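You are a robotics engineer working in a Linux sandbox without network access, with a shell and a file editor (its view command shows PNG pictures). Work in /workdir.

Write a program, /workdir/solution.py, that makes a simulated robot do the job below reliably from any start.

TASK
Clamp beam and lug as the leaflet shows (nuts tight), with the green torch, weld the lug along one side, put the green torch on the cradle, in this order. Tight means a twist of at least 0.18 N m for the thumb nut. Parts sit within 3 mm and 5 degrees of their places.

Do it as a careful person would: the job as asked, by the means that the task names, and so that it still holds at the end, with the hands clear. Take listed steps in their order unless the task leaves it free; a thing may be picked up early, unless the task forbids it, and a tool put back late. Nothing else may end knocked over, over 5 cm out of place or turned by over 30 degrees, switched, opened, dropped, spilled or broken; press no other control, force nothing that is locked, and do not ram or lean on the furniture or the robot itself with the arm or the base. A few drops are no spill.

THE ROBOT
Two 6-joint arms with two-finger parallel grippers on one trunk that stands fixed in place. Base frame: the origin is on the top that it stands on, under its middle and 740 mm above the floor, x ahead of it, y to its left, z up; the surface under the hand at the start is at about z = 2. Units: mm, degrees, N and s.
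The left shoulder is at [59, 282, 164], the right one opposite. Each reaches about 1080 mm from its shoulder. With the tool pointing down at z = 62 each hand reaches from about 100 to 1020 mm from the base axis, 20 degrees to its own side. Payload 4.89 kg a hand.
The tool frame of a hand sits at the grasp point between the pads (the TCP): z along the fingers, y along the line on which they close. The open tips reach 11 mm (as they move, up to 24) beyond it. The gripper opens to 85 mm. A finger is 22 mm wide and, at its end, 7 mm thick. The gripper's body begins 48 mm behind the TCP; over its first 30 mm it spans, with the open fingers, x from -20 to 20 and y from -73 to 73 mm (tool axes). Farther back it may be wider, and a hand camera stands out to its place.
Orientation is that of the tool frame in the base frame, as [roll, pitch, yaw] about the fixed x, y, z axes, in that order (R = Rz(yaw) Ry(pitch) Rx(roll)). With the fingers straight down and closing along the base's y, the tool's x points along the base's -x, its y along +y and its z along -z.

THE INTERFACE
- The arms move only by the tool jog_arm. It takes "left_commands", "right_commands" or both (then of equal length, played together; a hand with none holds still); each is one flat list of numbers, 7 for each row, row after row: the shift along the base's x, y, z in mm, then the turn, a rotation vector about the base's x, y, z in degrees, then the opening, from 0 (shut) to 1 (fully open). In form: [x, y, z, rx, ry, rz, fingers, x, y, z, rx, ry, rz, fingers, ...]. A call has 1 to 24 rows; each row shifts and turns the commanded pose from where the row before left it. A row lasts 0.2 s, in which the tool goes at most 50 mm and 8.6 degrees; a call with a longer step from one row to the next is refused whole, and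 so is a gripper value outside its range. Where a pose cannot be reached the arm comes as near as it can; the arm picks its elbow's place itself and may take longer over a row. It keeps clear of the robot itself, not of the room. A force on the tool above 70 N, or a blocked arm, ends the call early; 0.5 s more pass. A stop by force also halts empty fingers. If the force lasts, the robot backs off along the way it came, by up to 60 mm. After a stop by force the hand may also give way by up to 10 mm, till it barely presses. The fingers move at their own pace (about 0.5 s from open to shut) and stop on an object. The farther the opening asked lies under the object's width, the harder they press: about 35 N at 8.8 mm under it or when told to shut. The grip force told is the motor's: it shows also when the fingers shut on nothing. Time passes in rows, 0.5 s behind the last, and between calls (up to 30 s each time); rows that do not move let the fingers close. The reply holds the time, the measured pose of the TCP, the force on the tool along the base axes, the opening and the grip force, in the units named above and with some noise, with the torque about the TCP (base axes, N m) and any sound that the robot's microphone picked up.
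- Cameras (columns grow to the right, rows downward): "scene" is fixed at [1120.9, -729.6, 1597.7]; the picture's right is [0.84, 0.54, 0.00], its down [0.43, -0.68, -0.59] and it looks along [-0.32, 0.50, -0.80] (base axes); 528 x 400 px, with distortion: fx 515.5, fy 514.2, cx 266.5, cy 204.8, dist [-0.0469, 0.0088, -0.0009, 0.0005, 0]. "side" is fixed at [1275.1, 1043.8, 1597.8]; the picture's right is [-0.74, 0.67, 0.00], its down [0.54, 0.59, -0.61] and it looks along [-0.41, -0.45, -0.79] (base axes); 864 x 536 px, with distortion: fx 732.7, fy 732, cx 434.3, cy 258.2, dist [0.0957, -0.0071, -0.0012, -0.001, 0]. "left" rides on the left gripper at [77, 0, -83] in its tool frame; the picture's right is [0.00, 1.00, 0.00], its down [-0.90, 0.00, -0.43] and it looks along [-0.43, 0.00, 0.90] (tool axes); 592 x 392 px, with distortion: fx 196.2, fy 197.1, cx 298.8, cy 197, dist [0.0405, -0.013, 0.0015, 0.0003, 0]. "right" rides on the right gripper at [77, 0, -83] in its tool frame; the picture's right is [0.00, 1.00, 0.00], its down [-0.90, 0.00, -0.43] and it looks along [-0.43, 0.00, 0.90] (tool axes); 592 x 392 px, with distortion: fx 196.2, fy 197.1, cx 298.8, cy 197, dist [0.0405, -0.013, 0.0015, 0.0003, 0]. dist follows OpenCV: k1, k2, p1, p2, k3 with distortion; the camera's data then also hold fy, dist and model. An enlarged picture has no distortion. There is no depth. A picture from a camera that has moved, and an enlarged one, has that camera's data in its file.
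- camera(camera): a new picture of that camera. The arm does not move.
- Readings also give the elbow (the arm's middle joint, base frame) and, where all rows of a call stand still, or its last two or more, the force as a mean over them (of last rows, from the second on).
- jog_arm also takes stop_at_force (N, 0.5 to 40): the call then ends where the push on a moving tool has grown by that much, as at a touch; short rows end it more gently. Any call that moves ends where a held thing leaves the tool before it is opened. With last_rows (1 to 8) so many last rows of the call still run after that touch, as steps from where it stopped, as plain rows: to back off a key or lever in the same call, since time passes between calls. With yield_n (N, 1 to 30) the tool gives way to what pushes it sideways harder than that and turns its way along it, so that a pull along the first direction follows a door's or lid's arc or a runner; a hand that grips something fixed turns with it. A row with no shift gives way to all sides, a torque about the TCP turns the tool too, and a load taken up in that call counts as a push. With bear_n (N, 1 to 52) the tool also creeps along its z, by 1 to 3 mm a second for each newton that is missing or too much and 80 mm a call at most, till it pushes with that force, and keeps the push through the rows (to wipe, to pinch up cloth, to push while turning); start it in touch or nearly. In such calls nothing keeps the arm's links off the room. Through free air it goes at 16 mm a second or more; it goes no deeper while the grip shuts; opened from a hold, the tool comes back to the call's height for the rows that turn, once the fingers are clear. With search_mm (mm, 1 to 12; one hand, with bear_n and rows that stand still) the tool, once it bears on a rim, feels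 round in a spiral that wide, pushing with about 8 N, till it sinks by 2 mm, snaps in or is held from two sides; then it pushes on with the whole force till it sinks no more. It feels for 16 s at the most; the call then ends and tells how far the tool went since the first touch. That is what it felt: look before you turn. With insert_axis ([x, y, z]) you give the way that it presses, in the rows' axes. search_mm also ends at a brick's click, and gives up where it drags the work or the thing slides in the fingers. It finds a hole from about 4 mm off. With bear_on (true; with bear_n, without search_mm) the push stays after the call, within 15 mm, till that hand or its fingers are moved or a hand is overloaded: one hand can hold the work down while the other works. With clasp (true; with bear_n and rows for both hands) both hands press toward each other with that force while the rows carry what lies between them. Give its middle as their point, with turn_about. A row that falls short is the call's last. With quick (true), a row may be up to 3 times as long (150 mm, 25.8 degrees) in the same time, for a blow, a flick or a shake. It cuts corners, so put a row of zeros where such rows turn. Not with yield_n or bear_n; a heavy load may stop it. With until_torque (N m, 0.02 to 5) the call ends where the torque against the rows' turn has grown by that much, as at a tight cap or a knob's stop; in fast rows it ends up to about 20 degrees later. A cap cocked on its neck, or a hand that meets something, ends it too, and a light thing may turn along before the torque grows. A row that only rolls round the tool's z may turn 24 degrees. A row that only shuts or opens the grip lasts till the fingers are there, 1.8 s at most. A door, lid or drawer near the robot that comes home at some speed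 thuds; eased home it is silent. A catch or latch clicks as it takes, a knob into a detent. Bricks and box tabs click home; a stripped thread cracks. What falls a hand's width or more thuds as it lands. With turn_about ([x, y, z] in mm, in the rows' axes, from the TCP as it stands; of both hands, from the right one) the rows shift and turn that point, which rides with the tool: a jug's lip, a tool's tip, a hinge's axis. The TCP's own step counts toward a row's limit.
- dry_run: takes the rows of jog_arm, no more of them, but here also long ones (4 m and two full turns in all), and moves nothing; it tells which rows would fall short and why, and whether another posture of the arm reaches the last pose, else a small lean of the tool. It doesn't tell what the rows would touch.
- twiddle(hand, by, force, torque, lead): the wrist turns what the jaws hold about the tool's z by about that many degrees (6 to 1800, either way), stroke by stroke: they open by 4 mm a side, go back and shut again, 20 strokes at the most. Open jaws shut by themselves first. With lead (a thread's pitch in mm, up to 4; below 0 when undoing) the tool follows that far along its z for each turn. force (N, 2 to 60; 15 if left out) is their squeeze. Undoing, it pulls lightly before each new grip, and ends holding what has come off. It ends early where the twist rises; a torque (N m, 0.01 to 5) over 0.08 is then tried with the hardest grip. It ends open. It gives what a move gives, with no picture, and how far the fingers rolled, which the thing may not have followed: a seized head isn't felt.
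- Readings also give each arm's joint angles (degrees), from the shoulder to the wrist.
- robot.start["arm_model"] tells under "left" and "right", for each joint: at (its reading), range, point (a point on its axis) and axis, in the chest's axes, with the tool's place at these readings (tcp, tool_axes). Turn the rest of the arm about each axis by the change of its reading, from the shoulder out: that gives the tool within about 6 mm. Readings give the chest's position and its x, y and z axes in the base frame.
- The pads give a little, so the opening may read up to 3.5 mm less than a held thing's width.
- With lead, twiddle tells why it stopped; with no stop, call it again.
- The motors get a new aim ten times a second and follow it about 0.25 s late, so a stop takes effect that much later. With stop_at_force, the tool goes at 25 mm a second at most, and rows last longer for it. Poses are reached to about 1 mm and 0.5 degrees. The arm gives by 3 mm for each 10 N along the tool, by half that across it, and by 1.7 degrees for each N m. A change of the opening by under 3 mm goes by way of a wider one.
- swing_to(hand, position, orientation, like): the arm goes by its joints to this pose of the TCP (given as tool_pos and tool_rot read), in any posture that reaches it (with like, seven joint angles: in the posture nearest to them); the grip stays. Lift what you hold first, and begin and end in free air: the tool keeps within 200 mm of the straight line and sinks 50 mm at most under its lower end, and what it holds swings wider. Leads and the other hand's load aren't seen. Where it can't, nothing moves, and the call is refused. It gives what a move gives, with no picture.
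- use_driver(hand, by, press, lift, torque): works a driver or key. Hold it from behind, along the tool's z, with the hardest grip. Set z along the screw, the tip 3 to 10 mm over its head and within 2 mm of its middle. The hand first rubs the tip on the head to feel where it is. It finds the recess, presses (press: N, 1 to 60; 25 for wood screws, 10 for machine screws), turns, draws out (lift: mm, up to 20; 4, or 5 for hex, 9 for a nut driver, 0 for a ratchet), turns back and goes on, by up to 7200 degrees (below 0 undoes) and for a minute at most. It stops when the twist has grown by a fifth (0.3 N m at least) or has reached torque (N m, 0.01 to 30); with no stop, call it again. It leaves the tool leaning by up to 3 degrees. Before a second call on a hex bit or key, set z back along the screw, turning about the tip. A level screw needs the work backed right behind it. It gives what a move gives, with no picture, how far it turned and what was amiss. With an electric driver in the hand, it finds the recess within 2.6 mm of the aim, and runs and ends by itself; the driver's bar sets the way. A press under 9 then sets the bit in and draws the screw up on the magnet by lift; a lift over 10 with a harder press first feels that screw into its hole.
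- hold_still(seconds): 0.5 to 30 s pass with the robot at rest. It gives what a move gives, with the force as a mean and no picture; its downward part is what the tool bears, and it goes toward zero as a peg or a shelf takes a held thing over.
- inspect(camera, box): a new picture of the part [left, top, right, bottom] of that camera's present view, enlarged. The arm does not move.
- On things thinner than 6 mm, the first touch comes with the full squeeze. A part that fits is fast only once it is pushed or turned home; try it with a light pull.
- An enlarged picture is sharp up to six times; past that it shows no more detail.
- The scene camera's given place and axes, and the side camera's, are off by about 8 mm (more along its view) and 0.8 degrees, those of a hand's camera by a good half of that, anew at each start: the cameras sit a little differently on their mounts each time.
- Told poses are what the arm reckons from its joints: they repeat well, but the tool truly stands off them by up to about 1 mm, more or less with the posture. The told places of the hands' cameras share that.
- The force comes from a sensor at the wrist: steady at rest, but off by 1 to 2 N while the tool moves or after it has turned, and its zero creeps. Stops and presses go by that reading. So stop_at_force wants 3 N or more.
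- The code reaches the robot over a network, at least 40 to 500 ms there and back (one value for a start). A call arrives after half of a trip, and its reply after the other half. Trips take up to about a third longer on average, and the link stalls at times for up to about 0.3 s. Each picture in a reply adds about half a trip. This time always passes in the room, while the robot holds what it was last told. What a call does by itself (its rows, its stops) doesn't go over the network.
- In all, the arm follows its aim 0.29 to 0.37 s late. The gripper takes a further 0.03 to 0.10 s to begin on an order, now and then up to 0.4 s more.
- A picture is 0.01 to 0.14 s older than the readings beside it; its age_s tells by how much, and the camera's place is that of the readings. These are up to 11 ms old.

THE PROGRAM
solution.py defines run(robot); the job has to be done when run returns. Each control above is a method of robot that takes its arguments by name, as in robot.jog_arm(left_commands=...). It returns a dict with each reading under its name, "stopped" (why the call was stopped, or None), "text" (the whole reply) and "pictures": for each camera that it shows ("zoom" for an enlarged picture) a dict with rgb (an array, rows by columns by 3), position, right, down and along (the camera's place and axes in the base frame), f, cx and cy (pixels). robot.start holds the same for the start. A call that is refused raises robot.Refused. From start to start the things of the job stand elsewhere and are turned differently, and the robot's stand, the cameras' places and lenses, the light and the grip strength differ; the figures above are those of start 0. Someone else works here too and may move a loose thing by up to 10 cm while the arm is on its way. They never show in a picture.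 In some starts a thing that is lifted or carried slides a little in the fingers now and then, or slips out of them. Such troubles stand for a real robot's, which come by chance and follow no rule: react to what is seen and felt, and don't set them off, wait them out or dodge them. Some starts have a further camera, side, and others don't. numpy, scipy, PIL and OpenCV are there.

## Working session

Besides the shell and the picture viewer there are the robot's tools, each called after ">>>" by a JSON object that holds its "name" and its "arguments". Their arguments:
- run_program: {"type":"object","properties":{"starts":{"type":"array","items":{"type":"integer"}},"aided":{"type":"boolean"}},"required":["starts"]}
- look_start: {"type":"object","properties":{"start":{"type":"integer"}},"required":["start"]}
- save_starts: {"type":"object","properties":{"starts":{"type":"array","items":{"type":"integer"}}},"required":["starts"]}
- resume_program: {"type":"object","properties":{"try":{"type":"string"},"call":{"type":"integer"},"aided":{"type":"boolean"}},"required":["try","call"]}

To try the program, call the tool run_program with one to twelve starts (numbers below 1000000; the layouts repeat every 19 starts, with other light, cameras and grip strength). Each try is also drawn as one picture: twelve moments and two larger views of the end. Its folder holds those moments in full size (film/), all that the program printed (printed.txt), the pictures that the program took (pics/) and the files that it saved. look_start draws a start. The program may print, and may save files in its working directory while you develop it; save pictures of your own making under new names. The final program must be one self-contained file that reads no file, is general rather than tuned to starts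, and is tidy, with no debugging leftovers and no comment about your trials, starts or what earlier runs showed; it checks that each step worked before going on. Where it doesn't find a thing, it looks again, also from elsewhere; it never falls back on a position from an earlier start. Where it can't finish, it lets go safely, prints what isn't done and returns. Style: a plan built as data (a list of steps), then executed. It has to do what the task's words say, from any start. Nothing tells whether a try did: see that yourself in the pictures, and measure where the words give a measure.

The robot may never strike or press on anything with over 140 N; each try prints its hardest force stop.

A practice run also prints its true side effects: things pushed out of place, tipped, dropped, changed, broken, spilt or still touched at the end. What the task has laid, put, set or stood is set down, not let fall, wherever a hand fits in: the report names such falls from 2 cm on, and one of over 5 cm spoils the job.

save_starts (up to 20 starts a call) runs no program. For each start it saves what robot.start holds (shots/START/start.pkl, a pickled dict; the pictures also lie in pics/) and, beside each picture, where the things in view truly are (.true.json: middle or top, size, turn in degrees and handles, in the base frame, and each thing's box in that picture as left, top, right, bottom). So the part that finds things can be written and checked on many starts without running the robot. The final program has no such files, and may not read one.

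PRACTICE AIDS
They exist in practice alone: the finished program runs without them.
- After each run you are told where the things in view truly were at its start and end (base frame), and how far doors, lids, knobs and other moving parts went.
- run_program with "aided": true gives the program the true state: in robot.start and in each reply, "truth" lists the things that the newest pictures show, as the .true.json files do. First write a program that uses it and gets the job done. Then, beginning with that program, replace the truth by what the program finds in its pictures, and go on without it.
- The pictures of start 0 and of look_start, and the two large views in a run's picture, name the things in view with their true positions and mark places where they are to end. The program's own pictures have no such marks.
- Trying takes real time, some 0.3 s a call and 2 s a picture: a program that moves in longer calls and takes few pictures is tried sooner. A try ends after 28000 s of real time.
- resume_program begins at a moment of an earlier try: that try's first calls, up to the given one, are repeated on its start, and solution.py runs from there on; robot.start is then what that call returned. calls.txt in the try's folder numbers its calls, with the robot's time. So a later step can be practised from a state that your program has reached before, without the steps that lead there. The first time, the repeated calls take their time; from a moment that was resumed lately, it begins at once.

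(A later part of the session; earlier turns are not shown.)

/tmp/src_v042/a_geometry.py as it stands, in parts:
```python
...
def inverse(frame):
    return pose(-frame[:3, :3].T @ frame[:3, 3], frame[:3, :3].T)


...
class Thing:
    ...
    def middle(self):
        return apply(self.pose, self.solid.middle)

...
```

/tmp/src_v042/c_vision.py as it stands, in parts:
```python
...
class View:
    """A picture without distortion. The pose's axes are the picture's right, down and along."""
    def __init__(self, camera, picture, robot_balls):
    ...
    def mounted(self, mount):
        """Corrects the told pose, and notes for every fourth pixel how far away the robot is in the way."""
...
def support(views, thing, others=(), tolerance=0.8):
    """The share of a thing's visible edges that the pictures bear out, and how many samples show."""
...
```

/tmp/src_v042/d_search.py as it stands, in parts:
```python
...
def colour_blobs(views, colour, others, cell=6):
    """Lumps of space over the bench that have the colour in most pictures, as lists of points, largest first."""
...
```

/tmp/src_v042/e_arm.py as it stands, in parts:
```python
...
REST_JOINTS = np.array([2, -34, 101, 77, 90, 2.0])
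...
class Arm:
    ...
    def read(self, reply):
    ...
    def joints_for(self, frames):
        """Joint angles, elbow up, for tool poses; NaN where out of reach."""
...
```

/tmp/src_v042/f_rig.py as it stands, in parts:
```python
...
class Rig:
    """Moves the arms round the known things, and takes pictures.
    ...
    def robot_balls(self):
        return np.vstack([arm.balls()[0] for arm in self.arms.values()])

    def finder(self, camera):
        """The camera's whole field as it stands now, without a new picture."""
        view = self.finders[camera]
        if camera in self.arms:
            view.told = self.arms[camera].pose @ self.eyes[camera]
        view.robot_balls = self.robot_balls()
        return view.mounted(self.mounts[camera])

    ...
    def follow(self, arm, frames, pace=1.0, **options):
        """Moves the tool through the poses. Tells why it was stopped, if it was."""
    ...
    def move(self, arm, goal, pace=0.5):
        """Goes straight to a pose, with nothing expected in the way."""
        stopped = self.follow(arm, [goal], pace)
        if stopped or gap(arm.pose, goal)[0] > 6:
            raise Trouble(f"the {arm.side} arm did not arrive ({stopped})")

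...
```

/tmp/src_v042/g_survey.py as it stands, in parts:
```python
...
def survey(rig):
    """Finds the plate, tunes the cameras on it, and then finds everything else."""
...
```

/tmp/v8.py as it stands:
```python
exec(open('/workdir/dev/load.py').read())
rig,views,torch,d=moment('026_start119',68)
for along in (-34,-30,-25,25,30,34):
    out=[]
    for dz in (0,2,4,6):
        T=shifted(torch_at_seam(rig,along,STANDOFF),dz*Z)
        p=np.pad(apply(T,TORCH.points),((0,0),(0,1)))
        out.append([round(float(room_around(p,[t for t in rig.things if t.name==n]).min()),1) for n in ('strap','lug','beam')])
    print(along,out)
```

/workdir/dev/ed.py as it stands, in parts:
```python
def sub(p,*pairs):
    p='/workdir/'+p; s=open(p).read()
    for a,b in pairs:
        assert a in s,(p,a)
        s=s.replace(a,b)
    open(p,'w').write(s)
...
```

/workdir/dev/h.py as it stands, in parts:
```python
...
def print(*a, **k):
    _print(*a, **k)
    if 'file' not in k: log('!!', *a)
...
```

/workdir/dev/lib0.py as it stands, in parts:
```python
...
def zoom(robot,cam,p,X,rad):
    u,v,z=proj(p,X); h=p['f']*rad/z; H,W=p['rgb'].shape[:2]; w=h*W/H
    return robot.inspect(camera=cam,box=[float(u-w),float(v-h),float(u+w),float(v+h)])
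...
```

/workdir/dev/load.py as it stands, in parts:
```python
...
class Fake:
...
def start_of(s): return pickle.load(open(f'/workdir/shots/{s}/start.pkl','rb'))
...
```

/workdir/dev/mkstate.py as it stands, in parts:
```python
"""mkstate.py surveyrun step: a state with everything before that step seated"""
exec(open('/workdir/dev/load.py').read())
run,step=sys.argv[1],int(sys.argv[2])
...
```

View /workdir/dev/t_beads.png

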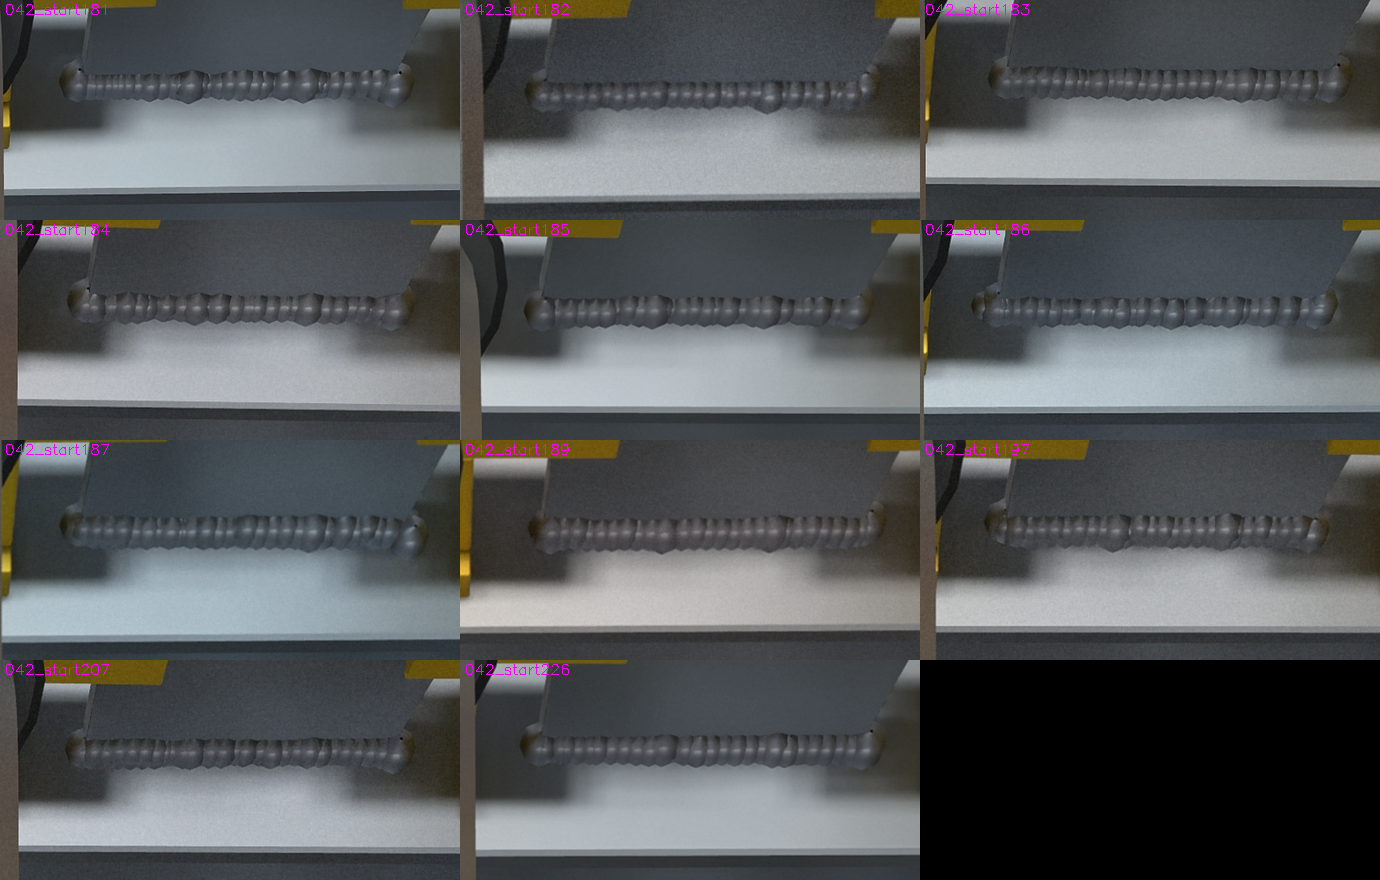

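View /workdir/dev/t.png

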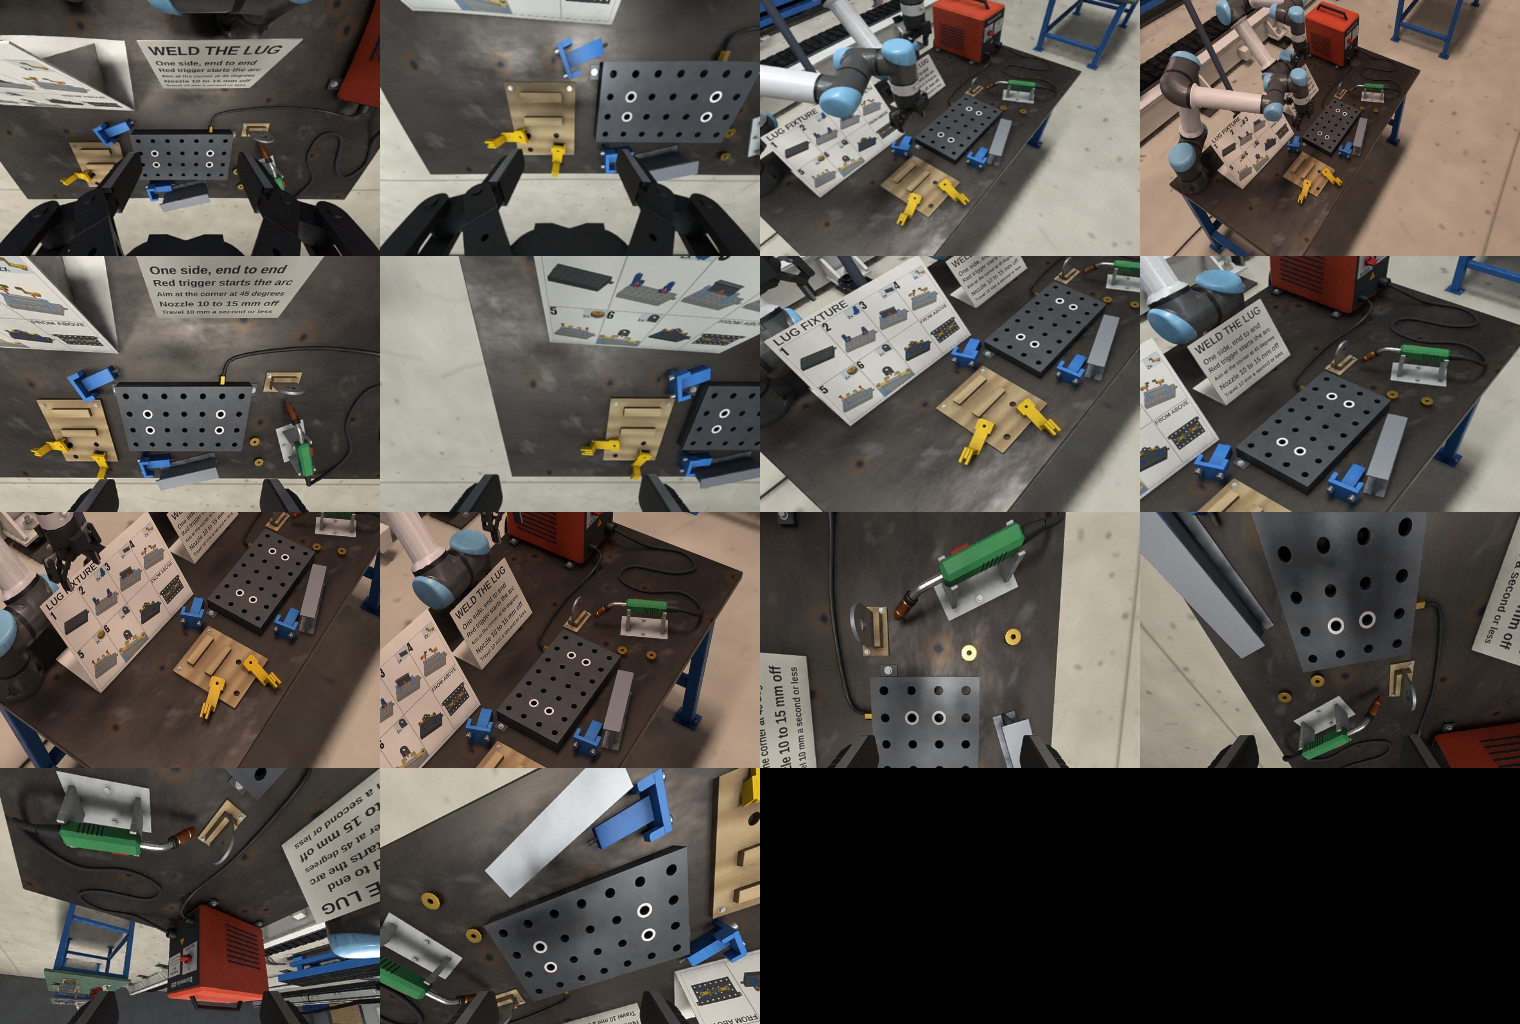

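```bash
cd /workdir && sed -n 1,50p src/c_vision.py; grep -n "View(\|\.rgb" src/*.py | cut -c1-160; cat > /tmp/v6.py <<'E'
import cv2,glob,numpy as np,os,re
seen={}
for d in sorted(glob.glob('/workdir/runs/0*')):
    if os.path.exists(d+'/pics/000_scene.png'): seen.setdefault(int(d.split('start')[1]),d)
rows=[]
def hsv(im): return cv2.split(cv2.cvtColor(np.float32(im),cv2.COLOR_RGB2HSV))
for s,d in seen.items():
    for ci,c in enumerate(('scene','side','left','right')):
        f=d+f'/pics/000_{c}.png'
        if not os.path.exists(f): continue
        im=cv2.GaussianBlur(cv2.imread(f)[...,::-1],(0,0),0.7).astype(np.float32)
        cast=np.median((im+1)/(im.mean(2,keepdims=True)+1),axis=(0,1))
        h,sa,v=hsv(im); h2,s2,v2=hsv(im/cast)
        y=cv2.erode(np.uint8((h2>36)&(h2<75)&(s2>0.68)&(v2>70)),np.ones((3,3)))>0
        b=cv2.erode(np.uint8((h2>190)&(h2<240)&(s2>0.55)&(v2>70)),np.ones((3,3)))>0
        if y.sum()<10 or b.sum()<10: continue
        rows.append((s,ci,*cast,np.median(h[y]),np.median(h2[y]),np.median(sa[y]),np.median(s2[y]),np.median(h[b]),np.median(h2[b]),np.median(sa[b]),np.median(s2[b])))
R=np.array(rows); np.set_printoptions(precision=2,suppress=True,linewidth=200)
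for ci in range(4): print(ci,(R[:,1]==ci).sum()); print(np.percentile(R[R[:,1]==ci,2:],[0,5,50,95,100],axis=0))
print(R[np.argsort(R[:,5])[:8]]); print(R[R[:,0]==190])
E
python /tmp/v6.py
```

```text
# ---------------------------------------------------------------- fitting solids to pictures

FREE = (30, 30, 30, 30, 30, 30)
STANDING = (30, 30, 0.01, 0.01, 0.01, 30)


def edge_field(tone):
    """A picture's edges as complex numbers with twice the direction across them, rows being the real axis."""
    doubled = np.sum((cv2.Sobel(tone, -1, 0, 1) + 1j * cv2.Sobel(tone, -1, 1, 0)) ** 2, axis=2) / 64
    return doubled / (np.abs(doubled) + 25)


class View:
    """A picture without distortion. The pose's axes are the picture's right, down and along."""

    def __init__(self, camera, picture, robot_balls):
        self.camera = camera
        self.rgb = np.ascontiguousarray(picture["rgb"])
        self.size = np.array(self.rgb.shape[1::-1])
        self.focal = picture["f"]
        self.centre = np.array([picture["cx"], picture["cy"]])
        axes = np.array([picture["right"], picture["down"], picture["along"]]).T
        self.pose = self.told = pose(picture["position"], Rotation.from_matrix(axes).as_matrix())
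        self.tone = cv2.GaussianBlur(np.sqrt(self.rgb.astype(np.float32) + 12) * 16, (0, 0), 0.8)
        self.grain = max(0.3, float(np.median(np.linalg.norm(self.tone[:, 2:] - self.tone[:, :-2], axis=2))) / 2)
        self.robot_balls = robot_balls
        self.robot_depth = None

    def mounted(self, mount):
        """Corrects the told pose, and notes for every fourth pixel how far away the robot is in the way."""
        self.pose = self.told @ mount
        columns, rows = np.meshgrid(*[np.arange(1.5, size + 2, 4) for size in self.size])
        rays = self.rays(np.dstack([columns, rows]))
        self.robot_depth = np.full(rows.shape, np.inf)
        for ball in self.robot_balls:
            to = ball[:3] - self.pose[:3, 3]
            if np.linalg.norm(to) > ball[3] + 20:
                ahead = rays @ to
                hit = (ahead > 0) & (to @ to - ahead ** 2 < (ball[3] + 1.5) ** 2)
                self.robot_depth[hit] = np.minimum(self.robot_depth[hit], ahead[hit])
        return self

    def project(self, points):
        local = apply(inverse(self.pose), points)
        depth = np.maximum(local[..., 2], 1e-3)
        return self.centre + self.focal * local[..., :2] / depth[..., None], depth

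    def contains(self, pixels, border=2):
src/c_vision.py:20:        self.rgb = np.ascontiguousarray(picture["rgb"])
src/c_vision.py:21:        self.size = np.array(self.rgb.shape[1::-1])
src/c_vision.py:26:        self.tone = cv2.GaussianBlur(np.sqrt(self.rgb.astype(np.float32) + 12) * 16, (0, 0), 0.8)
src/d_search.py:11:    smooth = cv2.GaussianBlur(view.rgb, (0, 0), 0.7).astype(np.float32)
src/f_rig.py:90:        self.finders = {camera: View(camera, picture, []) for camera, picture in robot.start["pictures"].items()}
src/f_rig.py:138:        return View(camera, reply["pictures"]["zoom"], finder.robot_balls).mounted(self.mounts[camera])
0 150
[[  0.9    0.99   0.88  42.82  44.86   0.73   0.73 212.68 215.63   0.59   0.64]
 [  1.     1.     0.91  44.16  47.18   0.76   0.74 213.72 216.07   0.65   0.69]
 [  1.04   1.01   0.94  46.26  47.92   0.81   0.79 214.64 216.59   0.69   0.72]
 [  1.07   1.02   0.99  48.95  48.44   0.84   0.82 215.67 217.26   0.72   0.74]
 [  1.1    1.03   1.08  55.83  48.71   0.91   0.9  217.4  217.66   0.78   0.77]]
1 149
[[  0.97   0.98   0.85  40.    45.44   0.73   0.71 212.86 215.72   0.58   0.65]
 [  1.     1.     0.91  43.7   47.33   0.76   0.74 213.45 216.09   0.65   0.69]
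 [  1.04   1.01   0.94  46.5   47.9    0.81   0.79 214.63 216.64   0.7    0.73]
 [  1.09   1.03   0.98  49.04  48.55   0.85   0.84 215.52 217.28   0.73   0.75]
 [  1.16   1.03   1.01  51.1   48.91   0.89   0.87 215.83 217.95   0.76   0.76]]
2 136
[[  0.99   0.98   0.89  41.54  45.22   0.71   0.7  211.94 214.65   0.58   0.62]
 [  1.     0.99   0.91  43.83  45.7    0.75   0.72 213.22 214.96   0.59   0.63]
 [  1.04   1.01   0.95  46.26  48.47   0.8    0.78 214.52 216.27   0.66   0.69]
 [  1.08   1.02   0.98  49.3   49.17   0.88   0.87 215.61 217.42   0.7    0.73]
 [  1.11   1.03   1.01  54.89  52.48   0.9    0.89 216.16 217.66   0.75   0.75]]
3 151
[[  0.98   0.99   0.87  41.72  47.04   0.71   0.7  212.31 214.98   0.56   0.63]
 [  1.     0.99   0.91  44.08  47.81   0.73   0.71 213.21 215.26   0.6    0.64]
 [  1.04   1.01   0.95  46.67  48.54   0.78   0.76 214.74 216.29   0.65   0.68]
 [  1.09   1.02   0.98  49.13  49.24   0.86   0.84 216.   217.17   0.69   0.72]
 [  1.13   1.03   1.    50.73  49.8    0.87   0.86 216.62 217.67   0.72   0.73]]
[[190.     1.     1.16   0.99   0.85  40.    48.37   0.84   0.78 215.51 217.72   0.61   0.72]
 [179.     2.     1.1    1.     0.89  41.54  45.64   0.89   0.86 213.66 216.54   0.6    0.68]
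 [170.     3.     1.13   0.99   0.87  41.72  48.67   0.81   0.75 214.47 216.96   0.65   0.73]
 [120.     1.     1.09   1.01   0.91  41.82  45.44   0.89   0.87 214.18 216.68   0.69   0.74]
 [114.     1.     1.11   0.98   0.9   42.    48.59   0.84   0.81 215.59 216.61   0.66   0.72]
 [170.     2.     1.11   1.     0.89  42.35  48.06   0.83   0.78 215.38 217.62   0.63   0.7 ]
 [174.     2.     1.07   1.01   0.92  42.63  45.4    0.89   0.88 214.55 216.79   0.61   0.67]
 [207.     3.     1.11   0.99   0.89  42.75  49.28   0.82   0.78 215.68 217.02   0.58   0.66]]
[[190.     0.     1.04   1.01   0.95  47.01  48.29   0.78   0.75 214.74 216.5    0.69   0.72]
 [190.     1.     1.16   0.99   0.85  40.    48.37   0.84   0.78 215.51 217.72   0.61   0.72]
 [190.     2.     1.06   1.     0.94  44.42  47.36   0.86   0.84 214.15 215.63   0.63   0.67]
 [190.     3.     1.03   1.01   0.96  48.31  49.19   0.85   0.84 214.21 215.78   0.62   0.64]]
```

```bash
cd /workdir && python - <<'E'
exec(open('dev/ed.py').read())
sub('src/c_vision.py',
("""STANDING = (30, 30, 0.01, 0.01, 0.01, 30)

""","""STANDING = (30, 30, 0.01, 0.01, 0.01, 30)
WARM_GREY = (1.04, 1.01, 0.95)


def colour_cast(rgb):
    \"\"\"A camera's gain for each colour, from a wide picture: most of the workshop is a warm grey.\"\"\"
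    smooth = cv2.GaussianBlur(rgb, (0, 0), 0.7) + 1.0
    return np.float32(np.median(smooth / smooth.mean(2, keepdims=True), axis=(0, 1)) / WARM_GREY)

"""),
("""    def __init__(self, camera, picture, robot_balls):
        self.camera = camera
        self.rgb = np.ascontiguousarray(picture["rgb"])
""","""    def __init__(self, camera, picture, robot_balls, cast=None):
        self.camera = camera
        self.rgb = np.ascontiguousarray(picture["rgb"])
        self.cast = colour_cast(self.rgb) if cast is None else cast
"""))
sub('src/d_search.py',("cv2.GaussianBlur(view.rgb, (0, 0), 0.7).astype(np.float32)","cv2.GaussianBlur(view.rgb, (0, 0), 0.7).astype(np.float32) / view.cast"))
sub('src/f_rig.py',("""reply["pictures"]["zoom"], finder.robot_balls)""","""reply["pictures"]["zoom"], finder.robot_balls, finder.cast)"""))
E
cat > /tmp/v7.py <<'E'
exec(open('/workdir/dev/load.py').read())
np.set_printoptions(precision=2,suppress=True,linewidth=200)
d='/workdir/runs/042_start190/pics/'
def pic(f):
    j=json.load(open(f.replace('png','json'))); j['rgb']=cv2.imread(f)[...,::-1].copy(); return j
start=start_of(0); start['pictures']={c:pic(d+f'000_{c}.png') for c in start['pictures']}
rig=Rig(Fake(start)); print({c:v.cast for c,v in rig.finders.items()})
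eyes=Rig(Fake(start_of(0))).eyes
fs=sorted(glob.glob(d+'*zoom.png'))[:14]; cams=['left','right','scene','scene','side','side']+['left']*4+['right']*4
views=[]
for f,c in zip(fs,cams):
    for a in rig.arms.values(): a.joints=REST_JOINTS.copy()
    v=View(c,pic(f),[],rig.finders[c].cast)
    if c in rig.arms: rig.arms[c].joints=rig.arms[c].joints_for(v.told@inverse(eyes[c]))[0]
    v.robot_balls=rig.robot_balls(); views.append(v.mounted(np.eye(4)))
def tour(rig,offset=None):
    if offset: raise SystemExit('second tour needed')
    return views
_f=find
def find(rig,views,t,*a):
    if t.name=='strap':
        print(' blobs',[len(b) for b in colour_blobs(views,'yellow',rig.things)[:3]],end=' ')
        keep=[v.cast for v in views]
        for v in views: v.cast=np.float32([1,1,1])
        print('unbalanced',[len(b) for b in colour_blobs(views,'yellow',rig.things)[:3]])
        for v,k in zip(views,keep): v.cast=k
    ok=_f(rig,views,t,*a); print(t.name,ok,ok and (t.middle.round(),round(support(views,t,rig.things,1.2)[0],2)),flush=True); return ok
survey(rig)
E
timeout 120 python /tmp/v7.py 2>&1 | sed 's/np.float64//; s/array//g' &
awk '{print $1,$2,$4}' runs/042_start184/calls.txt | awk '{if($3==p){n++}else{if(p)printf "%s:%s@%s x%d; ",s,substr(p,1,1),t,n; p=$3;n=1;s=$1;t=int($2)}}' | tr ';' '\n' | awk -F: '$1>270 && $1<440' | tr '\n' ';' > /tmp/c184.txt; wait; cat /tmp/c184.txt; ls runs/042_start184/film
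```

```text
{'scene': ([1., 1., 1.], dtype=float32), 'right': ([0.99, 1.  , 1.01], dtype=float32), 'left': ([1.02, 0.99, 0.98], dtype=float32), 'side': ([1.12, 0.98, 0.9 ], dtype=float32)}
leaflet True (([ 211., -113.,  133.]), np.float32(0.64))
card True (([189., 331.,  85.]), np.float32(0.87))
board True (([545., -75.,  14.]), np.float32(0.73))
welder True (([141., 832., 170.]), np.float32(0.69))
holder True (([391., 510.,  13.]), np.float32(0.61))
cradle True (([584., 597.,  44.]), np.float32(0.62))
beam True (([674., 254.,  40.]), np.float32(0.74))
shoe True (([377.,  32.,  30.]), np.float32(0.65))
shoe True (([649., 154.,  31.]), np.float32(0.66))
 blobs [808, 737, 50] unbalanced [669, 590, 21]
strap True (([668., -41.,  31.]), np.float32(0.67))
 blobs [737, 365, 50] unbalanced [590, 309, 21]
strap True (([ 590., -181.,   31.]), np.float32(0.7))
nut True (([573., 469.,   9.]), np.float32(0.91))
nut True (([656., 498.,   9.]), np.float32(0.91))
lug True (([391., 510.,  49.]), np.float32(0.64))
torch True (([553., 585.,  64.]), np.float32(0.65))
 273:j@469 x2; 275:h@474 x1; 276:i@474 x4; 280:j@477 x1; 281:h@479 x1; 282:j@484 x3; 285:h@490 x1; 286:i@490 x4; 290:j@505 x1; 291:h@506 x1; 292:i@507 x4; 296:j@511 x1; 297:h@513 x1; 298:i@513 x4; 302:j@517 x1; 303:h@518 x1; 304:j@522 x3; 307:h@528 x1; 308:i@528 x4; 312:j@534 x1; 313:i@534 x6; 319:j@541 x2; 321:h@546 x1; 322:i@546 x4; 326:j@550 x1; 327:h@551 x1; 328:j@556 x3; 331:h@562 x1; 332:i@562 x4; 336:j@571 x1; 337:h@572 x1; 338:i@572 x4; 342:j@576 x5; 347:i@587 x10; 357:j@598 x2; 359:h@603 x1; 360:i@603 x4; 364:j@607 x1; 365:h@608 x1; 366:j@613 x3; 369:h@618 x1; 370:i@619 x4; 374:j@628 x1; 375:h@629 x1; 376:i@630 x4; 380:j@634 x1; 381:h@635 x1; 382:i@635 x4; 386:j@639 x1; 387:h@640 x1; 388:j@644 x3; 391:h@650 x1; 392:i@650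 x4; 396:j@656 x1; 397:i@657 x6; 403:j@679 x2; 405:h@684 x1; 406:i@685 x3; 409:j@688 x1; 410:h@689 x1; 411:j@694 x3; 414:h@700 x1; 415:i@700 x3; 418:j@710 x2; 420:h@715 x1; 421:i@716 x3; 424:j@719 x1; 425:h@720 x1; 426:i@721 x3; 429:j@724 x1; 430:h@725 x1; 431:j@727 x1; 432:t@790 x2; 434:j@849 x2; 436:h@853 x1; 437:i@854 x4;00_0s.png
01_39s.png
02_102s.png
03_154s.png
04_216s.png
05_300s.png
06_424s.png
07_598s.png
08_893s.png
09_1060s.png
10_1239s.png
11_1425s.png
```

View /workdir/runs/042_start184/film.png

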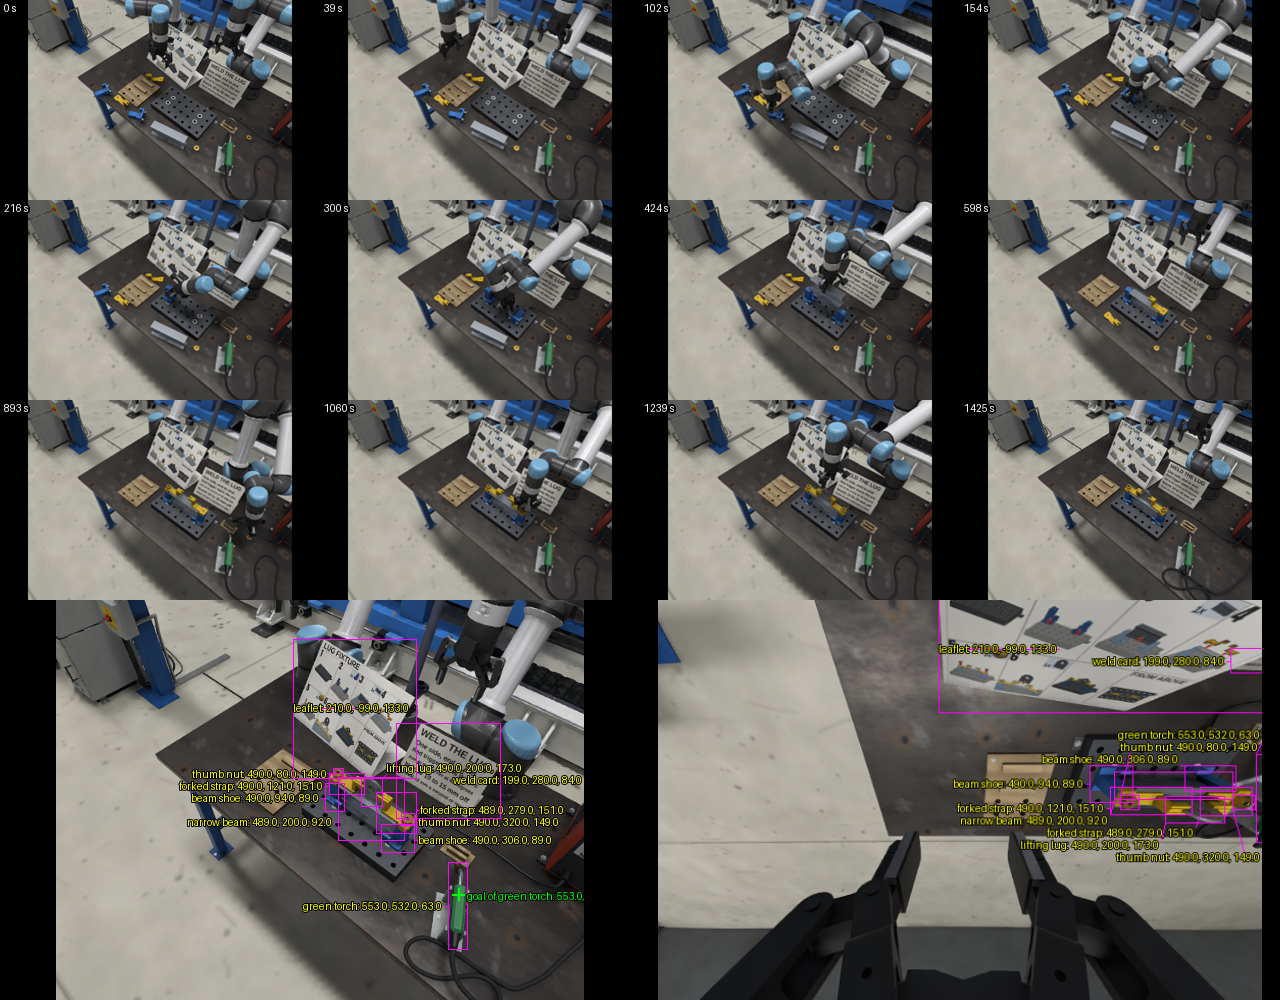

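```bash
cd /workdir && sed 's/rig.finders\[c\].cast)/np.float32([1,1,1]))/' /tmp/v7.py > /tmp/v8.py && (timeout 100 python /tmp/v8.py 2>&1 | grep -E "strap|tour" ) ; python - <<'E'
import cv2,glob,numpy as np,json
calls=[l.split() for l in open('/workdir/runs/042_start184/calls.txt') if l[0].isdigit()]
insp=[int(c[0]) for c in calls if 'inspect' in c]
fs=sorted(glob.glob('/workdir/runs/042_start184/pics/*zoom.png')); print(len(insp),len(fs))
m=dict(zip(insp,fs)); ks=[332,333,334,335,338,339,340,341,353,354,355,356]
for k in ks[:8]:
    j=json.load(open(m[k].replace('png','json')))
    if j['position'][2]<450: print(k,j['position'],j['along'])
ims=[cv2.resize(cv2.imread(m[k]),(380,256)) for k in ks]
cv2.imwrite('/workdir/dev/t.png',np.vstack([np.hstack(ims[k:k+4]) for k in range(0,12,4)]))
E
```

```text
strap True (array([668., -41.,  31.]), np.float32(0.67))
strap False False
second tour needed
376 376
334 [684.3, -159.5, 198.1] [-0.0084, 0.2759, -0.9612]
340 [659.3, 87.7, 176.2] [0.0021, 0.2759, -0.9612]
```

View /workdir/dev/t.png

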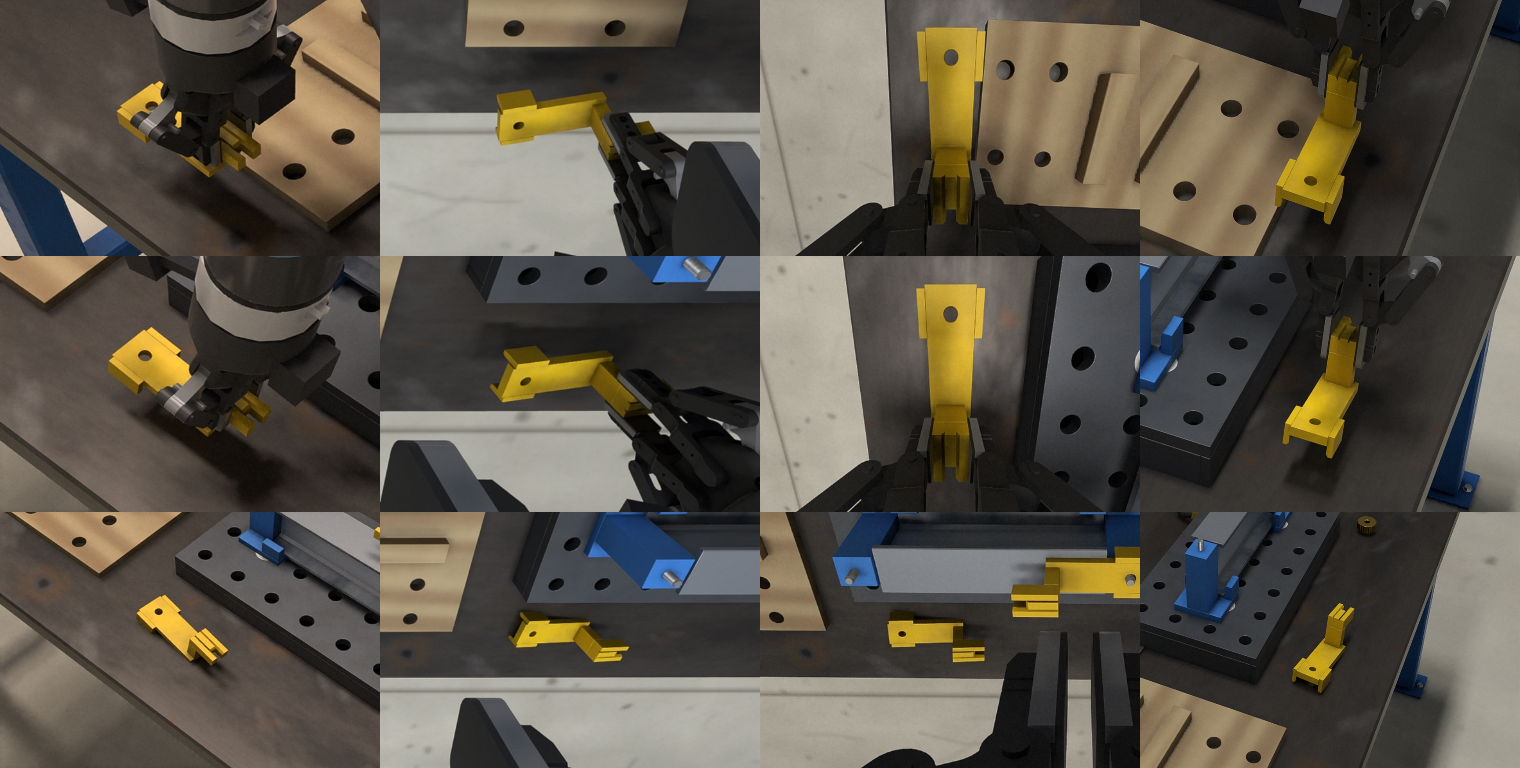

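```bash
cd /workdir; grep -n "def line_up" -A32 src/i_handling.py; grep -n "def move" -A32 src/f_rig.py
```

```text
101:def line_up(rig, arm, place):
102-    """Brings the held thing to a pose, looking and correcting."""
103-    for tolerance in (0.5, 0.6, 0.8, 1, 1.5):
104-        rig.move(arm, place @ inverse(arm.grip), 0.2)
105-        if measure_grip(rig, arm) < tolerance:
106-            return
107-    raise Trouble(f"the {arm.held.name} does not keep its place in the fingers")
108-
109-
110-def lower(rig, arm, place):
111-    """Carries the held thing over a place, and lets it down till it is felt to rest there."""
112-    hover = shifted(place.pose, (place.lead_in + HOVER) * Z)
113-    rig.travel(arm, arm.joints_for(shifted(hover, 25 * Z) @ inverse(arm.grip))[0])
114-    measure_grip(rig, arm)
115-    for aside in (0 * X, 0 * X, X, -X, Y, -Y):
116-        line_up(rig, arm, shifted(hover, aside))
117-        goal = shifted(place.pose, aside) @ inverse(arm.grip)
118-        rig.move(arm, shifted(goal, (place.lead_in + 5) * Z))
119-        if rig.feel_to(arm, shifted(goal, -OVERTRAVEL * Z), 8, 8) < OVERTRAVEL + (2 if place.is_seat else 6):
120-            return
121-        rig.move(arm, shifted(goal, (place.lead_in + HOVER) * Z), 0.1)
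122-        measure_grip(rig, arm)
123-    raise Trouble(f"the {arm.held.name} does not go down into its place")
124-
125-
126-def let_go(rig, arm, opening):
127-    """Opens the fingers that far, and farther where there is room, and draws them back."""
128-    arm.held, arm.way_out = None, [arm.pose @ APPROACH]
129-    joints = arm.joints_for(in_steps([arm.pose, *arm.way_out]))
130-    wider = [wide for wide in np.minimum(opening + np.array([12, 25, 45]), FULL_OPENING)
131-             if rig.room(arm, joints, wide)[1].min() > 5]
132-    rig.set_fingers(arm, max([opening, *wider]))
133-    withdraw(rig, arm)
229:    def move(self, arm, goal, pace=0.5):
230-        """Goes straight to a pose, with nothing expected in the way."""
231-        stopped = self.follow(arm, [goal], pace)
232-        if stopped or gap(arm.pose, goal)[0] > 6:
233-            raise Trouble(f"the {arm.side} arm did not arrive ({stopped})")
234-
235-    def feel_to(self, arm, goal, force, speed):
236-        """Creeps to a pose, in mm a second, or till the tool meets something. Gives how far short it stopped."""
237-        self.call("hold_still", seconds=0.5)
238-        way = unit(goal[:3, 3] - arm.pose[:3, 3])
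239-        self.follow(arm, [goal], speed * ROW_SECONDS / ROW_SHIFT, stop_at_force=force)
240-        return (goal[:3, 3] - arm.pose[:3, 3]) @ way
241-
242-    def set_fingers(self, arm, opening):
243-        arm.asked_opening = min(opening, FULL_OPENING)
244-        self.jog({arm: np.zeros((1, 6))})
245-
246-    def travel(self, arm, goal):
247-        """Goes through free air to a posture."""
248-        if not arm.allows(goal):
249-            raise Trouble(f"a place is out of the {arm.side} arm's reach")
250-        for wanted_room, pace in ((22, 0.6 if arm.held else 1), (8, 0.3)):
251-            way = self.way_to(arm, goal, wanted_room)
252-            if way:
253-                break
254-        else:
255-            raise Trouble(f"no clear way for the {arm.side} arm")
256-        frames = arm.posture(filled_in(way))[0]
257-        stopped = self.follow(arm, frames[1:], pace)
258-        if stopped or gap(arm.pose, frames[-1])[0] > 8:
259-            raise Trouble(f"the {arm.side} arm did not arrive ({stopped})")
260-
261-    def park(self, arm):
```

```bash
cd /workdir; diff -r /tmp/src_v042 src; wc -l src/*.py solution.py
```

```text
diff -r /tmp/src_v042/c_vision.py src/c_vision.py
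6a7,13
> WARM_GREY = (1.04, 1.01, 0.95)
> 
> 
> def colour_cast(rgb):
>     """A camera's gain for each colour, from a wide picture: most of the workshop is a warm grey."""
>     smooth = cv2.GaussianBlur(rgb, (0, 0), 0.7) + 1.0
>     return np.float32(np.median(smooth / smooth.mean(2, keepdims=True), axis=(0, 1)) / WARM_GREY)
18c25
<     def __init__(self, camera, picture, robot_balls):
---
>     def __init__(self, camera, picture, robot_balls, cast=None):
20a28
>         self.cast = colour_cast(self.rgb) if cast is None else cast
diff -r /tmp/src_v042/d_search.py src/d_search.py
11c11
<     smooth = cv2.GaussianBlur(view.rgb, (0, 0), 0.7).astype(np.float32)
---
>     smooth = cv2.GaussianBlur(view.rgb, (0, 0), 0.7).astype(np.float32) / view.cast
diff -r /tmp/src_v042/f_rig.py src/f_rig.py
138c138
<         return View(camera, reply["pictures"]["zoom"], finder.robot_balls).mounted(self.mounts[camera])
---
>         return View(camera, reply["pictures"]["zoom"], finder.robot_balls, finder.cast).mounted(self.mounts[camera])
   220 src/a_geometry.py
    72 src/b_models.py
   217 src/c_vision.py
   245 src/d_search.py
   136 src/e_arm.py
   263 src/f_rig.py
   145 src/g_survey.py
   451 src/h_grasps.py
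   246 src/i_handling.py
   144 src/j_weld.py
    54 src/k_plan.py
  2185 solution.py
  4378 total
```

```bash
cd /workdir; grep -n "line_up" src/*.py; sed -n 175,234p src/f_rig.py
```

```text
src/c_vision.py:92:    def line_up(self, thing, reach):
src/c_vision.py:175:        view.line_up(shown[0], 5 * mount_plays[view.camera][2])
src/i_handling.py:101:def line_up(rig, arm, place):
src/i_handling.py:116:        line_up(rig, arm, shifted(hover, aside))
src/j_weld.py:66:    line_up(rig, holder, start)
src/j_weld.py:69:    line_up(rig, holder, start)
            rising = room_at_ends[:, None] + wanted_room / 30 * strides(way[:, None], ends)
            needed = np.minimum(rising.min(2), wanted_room)
            return all(np.all(self.room(arm, way[::n], held=held) >= needed[:, ::n]) for n in (-7, 1))

        frames = arm.posture(ends)[0]
        detours = [[]]
        for height in frames[:, 2, 3].max() + np.array([0, 40, 80, 130, 200, 280]):
            raised = arm.joints_for([shifted(frame, (height - frame[2, 3]) * Z) for frame in frames])
            detours += [raised[:1], raised[1:], raised]
        ways = ([ends[0], *detour, goal] for detour in detours)
        way = next(filter(clear, ways), None) or winding_way(*ends, clear)
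        return low_way(arm, way, clear) if way and held and held.name != "torch" else way

    # ------------------------------------------------------------ moves

    def jog(self, rows, **options):
        """Plays shifts and turns, given for each arm that is to move, and keeps track of the commanded poses."""
        commands = {f"{arm.side}_commands": [round(float(value), 4) for row in own
                                             for value in (*row, arm.asked_opening / FULL_OPENING)]
                    for arm, own in rows.items()}
        reply = self.call("jog_arm", **commands, **options)
        for arm, own in rows.items():
            for row in own:
                arm.aim = pose(arm.aim[:3, 3] + row[:3], spin(row[3:]) @ arm.aim[:3, :3])
            astray = reply["stopped"] or max(gap(arm.aim, arm.pose)) > 4
            arm.aim = blend(arm.aim, arm.pose, 1 if astray else 0.15)
            if "on something outside" in (reply["stopped"] or "") and arm.side in reply["stopped"]:
                arm.blocked_at = np.vstack([arm.blocked_at, arm.joints])
        return reply

    def follow(self, arm, frames, pace=1.0, **options):
        """Moves the tool through the poses. Tells why it was stopped, if it was."""
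        if arm.held:
            self.unsettled[arm.held] = np.array([arm.held.at(frame @ arm.grip).middle for frame in [arm.aim, *frames]])
        for rows in calls_along([arm.aim, *frames], pace):
            stopped = self.jog({arm: rows}, **options)["stopped"]
            self.check_hold(arm)
            if stopped:
                return stopped
        return None

    def check_hold(self, arm):
        thing = arm.held
        if not thing or (arm.opening > arm.held_width - 3 and arm.squeeze > 3):
            return
        self.set_fingers(arm, 0)
        arm.held_width = arm.opening
        if arm.opening > EMPTY_OPENING:
            raise Trouble(f"the {thing.name} is no longer held as it was taken")
        trail, arm.held = self.unsettled[thing], None
        self.unsettled[thing] = trail[:np.linalg.norm(trail - thing.middle, axis=1).argmin() + 1]
        self.set_fingers(arm, SHOVING_OPENING)
        raise Trouble(f"the {thing.name} slipped out of the fingers")

    def move(self, arm, goal, pace=0.5):
        """Goes straight to a pose, with nothing expected in the way."""
        stopped = self.follow(arm, [goal], pace)
        if stopped or gap(arm.pose, goal)[0] > 6:
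            raise Trouble(f"the {arm.side} arm did not arrive ({stopped})")
```

```bash
cd /workdir; sed -n 55,85p src/j_weld.py; python - <<'E'
import sys; sys.path.insert(0,'dev')
import re
def sub(f,a,b):
    s=open(f).read(); assert s.count(a)==1,(f,a); open(f,'w').write(s.replace(a,b))
sub('src/f_rig.py','''    def move(self, arm, goal, pace=0.5):
        """Goes straight to a pose, with nothing expected in the way."""
        stopped = self.follow(arm, [goal], pace)''','''    def move(self, arm, goal, pace=0.5, **options):
        """Goes straight to a pose, with nothing expected in the way."""
        stopped = self.follow(arm, [goal], pace, **options)''')
sub('src/i_handling.py','rig.move(arm, place @ inverse(arm.grip), 0.2)','rig.move(arm, place @ inverse(arm.grip), 0.2, stop_at_force=25)')
E
python dev/build.py; awk 'length>120' solution.py; python -m py_compile solution.py && echo ok; diff /tmp/solution_v042.py solution.py; cp solution.py /tmp/solution_v043.py; rm -rf /tmp/src_v043; cp -r src /tmp/src_v043
```

```text
    raise Trouble("the left hand cannot take the torch")


def lay_bead(rig, begin, end):
    """The left hand guides the torch; the right one goes along with it and pinches the trigger.

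    The pinch is light, so as not to twist the torch. Gives how far the nozzle has drifted from its aim all the same.
    """
    holder, helper = rig.arms["left"], rig.arms["right"]
    torch, start = holder.held, torch_at_seam(rig, begin, STANDOFF)
    rig.travel(holder, holder.joints_for(torch_at_seam(rig, begin, STAND_BACK) @ inverse(holder.grip))[0])
    line_up(rig, holder, start)
    rig.set_fingers(helper, TRIGGER_FREE)
    rig.travel(helper, helper.joints_for(shifted(torch.pose @ TRIGGER_GRASP.pose, 50 * Z))[0])
    line_up(rig, holder, start)

    count = int(np.ceil((end - begin) / (WELD_SPEED * ROW_SECONDS)))
    rows = np.zeros((4 + count, 6))
    rows[0, :3] = apply(start, NOZZLE_END) - apply(torch.pose, NOZZLE_END)
    rows[4:, :3] = seam_frame(rig)[:3, 1] * (end - begin) / count
    try:
        if rig.feel_to(helper, torch.pose @ TRIGGER_GRASP.pose, 6, 15) > 2.5:
            raise Trouble("the fingers met something on their way to the trigger")
        helper.asked_opening = TRIGGER_PRESSED
        for part in np.array_split(rows, int(np.ceil(len(rows) / ROWS_IN_CALL))):
            stopped = rig.jog({holder: part, helper: part})["stopped"]
            if stopped or abs(helper.opening - TRIGGER_GRASP.width) > 1.8:
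                raise Trouble(f"the weld was cut short ({stopped})")
    finally:
        rig.set_fingers(helper, TRIGGER_FREE)
        helper.way_out = [shifted(helper.pose, 50 * Z)]
2194 lines
ok
298a299,305
> WARM_GREY = (1.04, 1.01, 0.95)
> 
> 
> def colour_cast(rgb):
>     """A camera's gain for each colour, from a wide picture: most of the workshop is a warm grey."""
>     smooth = cv2.GaussianBlur(rgb, (0, 0), 0.7) + 1.0
>     return np.float32(np.median(smooth / smooth.mean(2, keepdims=True), axis=(0, 1)) / WARM_GREY)
310c317
<     def __init__(self, camera, picture, robot_balls):
---
>     def __init__(self, camera, picture, robot_balls, cast=None):
312a320
>         self.cast = colour_cast(self.rgb) if cast is None else cast
512c520
<     smooth = cv2.GaussianBlur(view.rgb, (0, 0), 0.7).astype(np.float32)
---
>     smooth = cv2.GaussianBlur(view.rgb, (0, 0), 0.7).astype(np.float32) / view.cast
1020c1028
<         return View(camera, reply["pictures"]["zoom"], finder.robot_balls).mounted(self.mounts[camera])
---
>         return View(camera, reply["pictures"]["zoom"], finder.robot_balls, finder.cast).mounted(self.mounts[camera])
1111c1119
<     def move(self, arm, goal, pace=0.5):
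---
>     def move(self, arm, goal, pace=0.5, **options):
1113c1121
<         stopped = self.follow(arm, [goal], pace)
---
>         stopped = self.follow(arm, [goal], pace, **options)
1845c1853
<         rig.move(arm, place @ inverse(arm.grip), 0.2)
---
>         rig.move(arm, place @ inverse(arm.grip), 0.2, stop_at_force=25)
```

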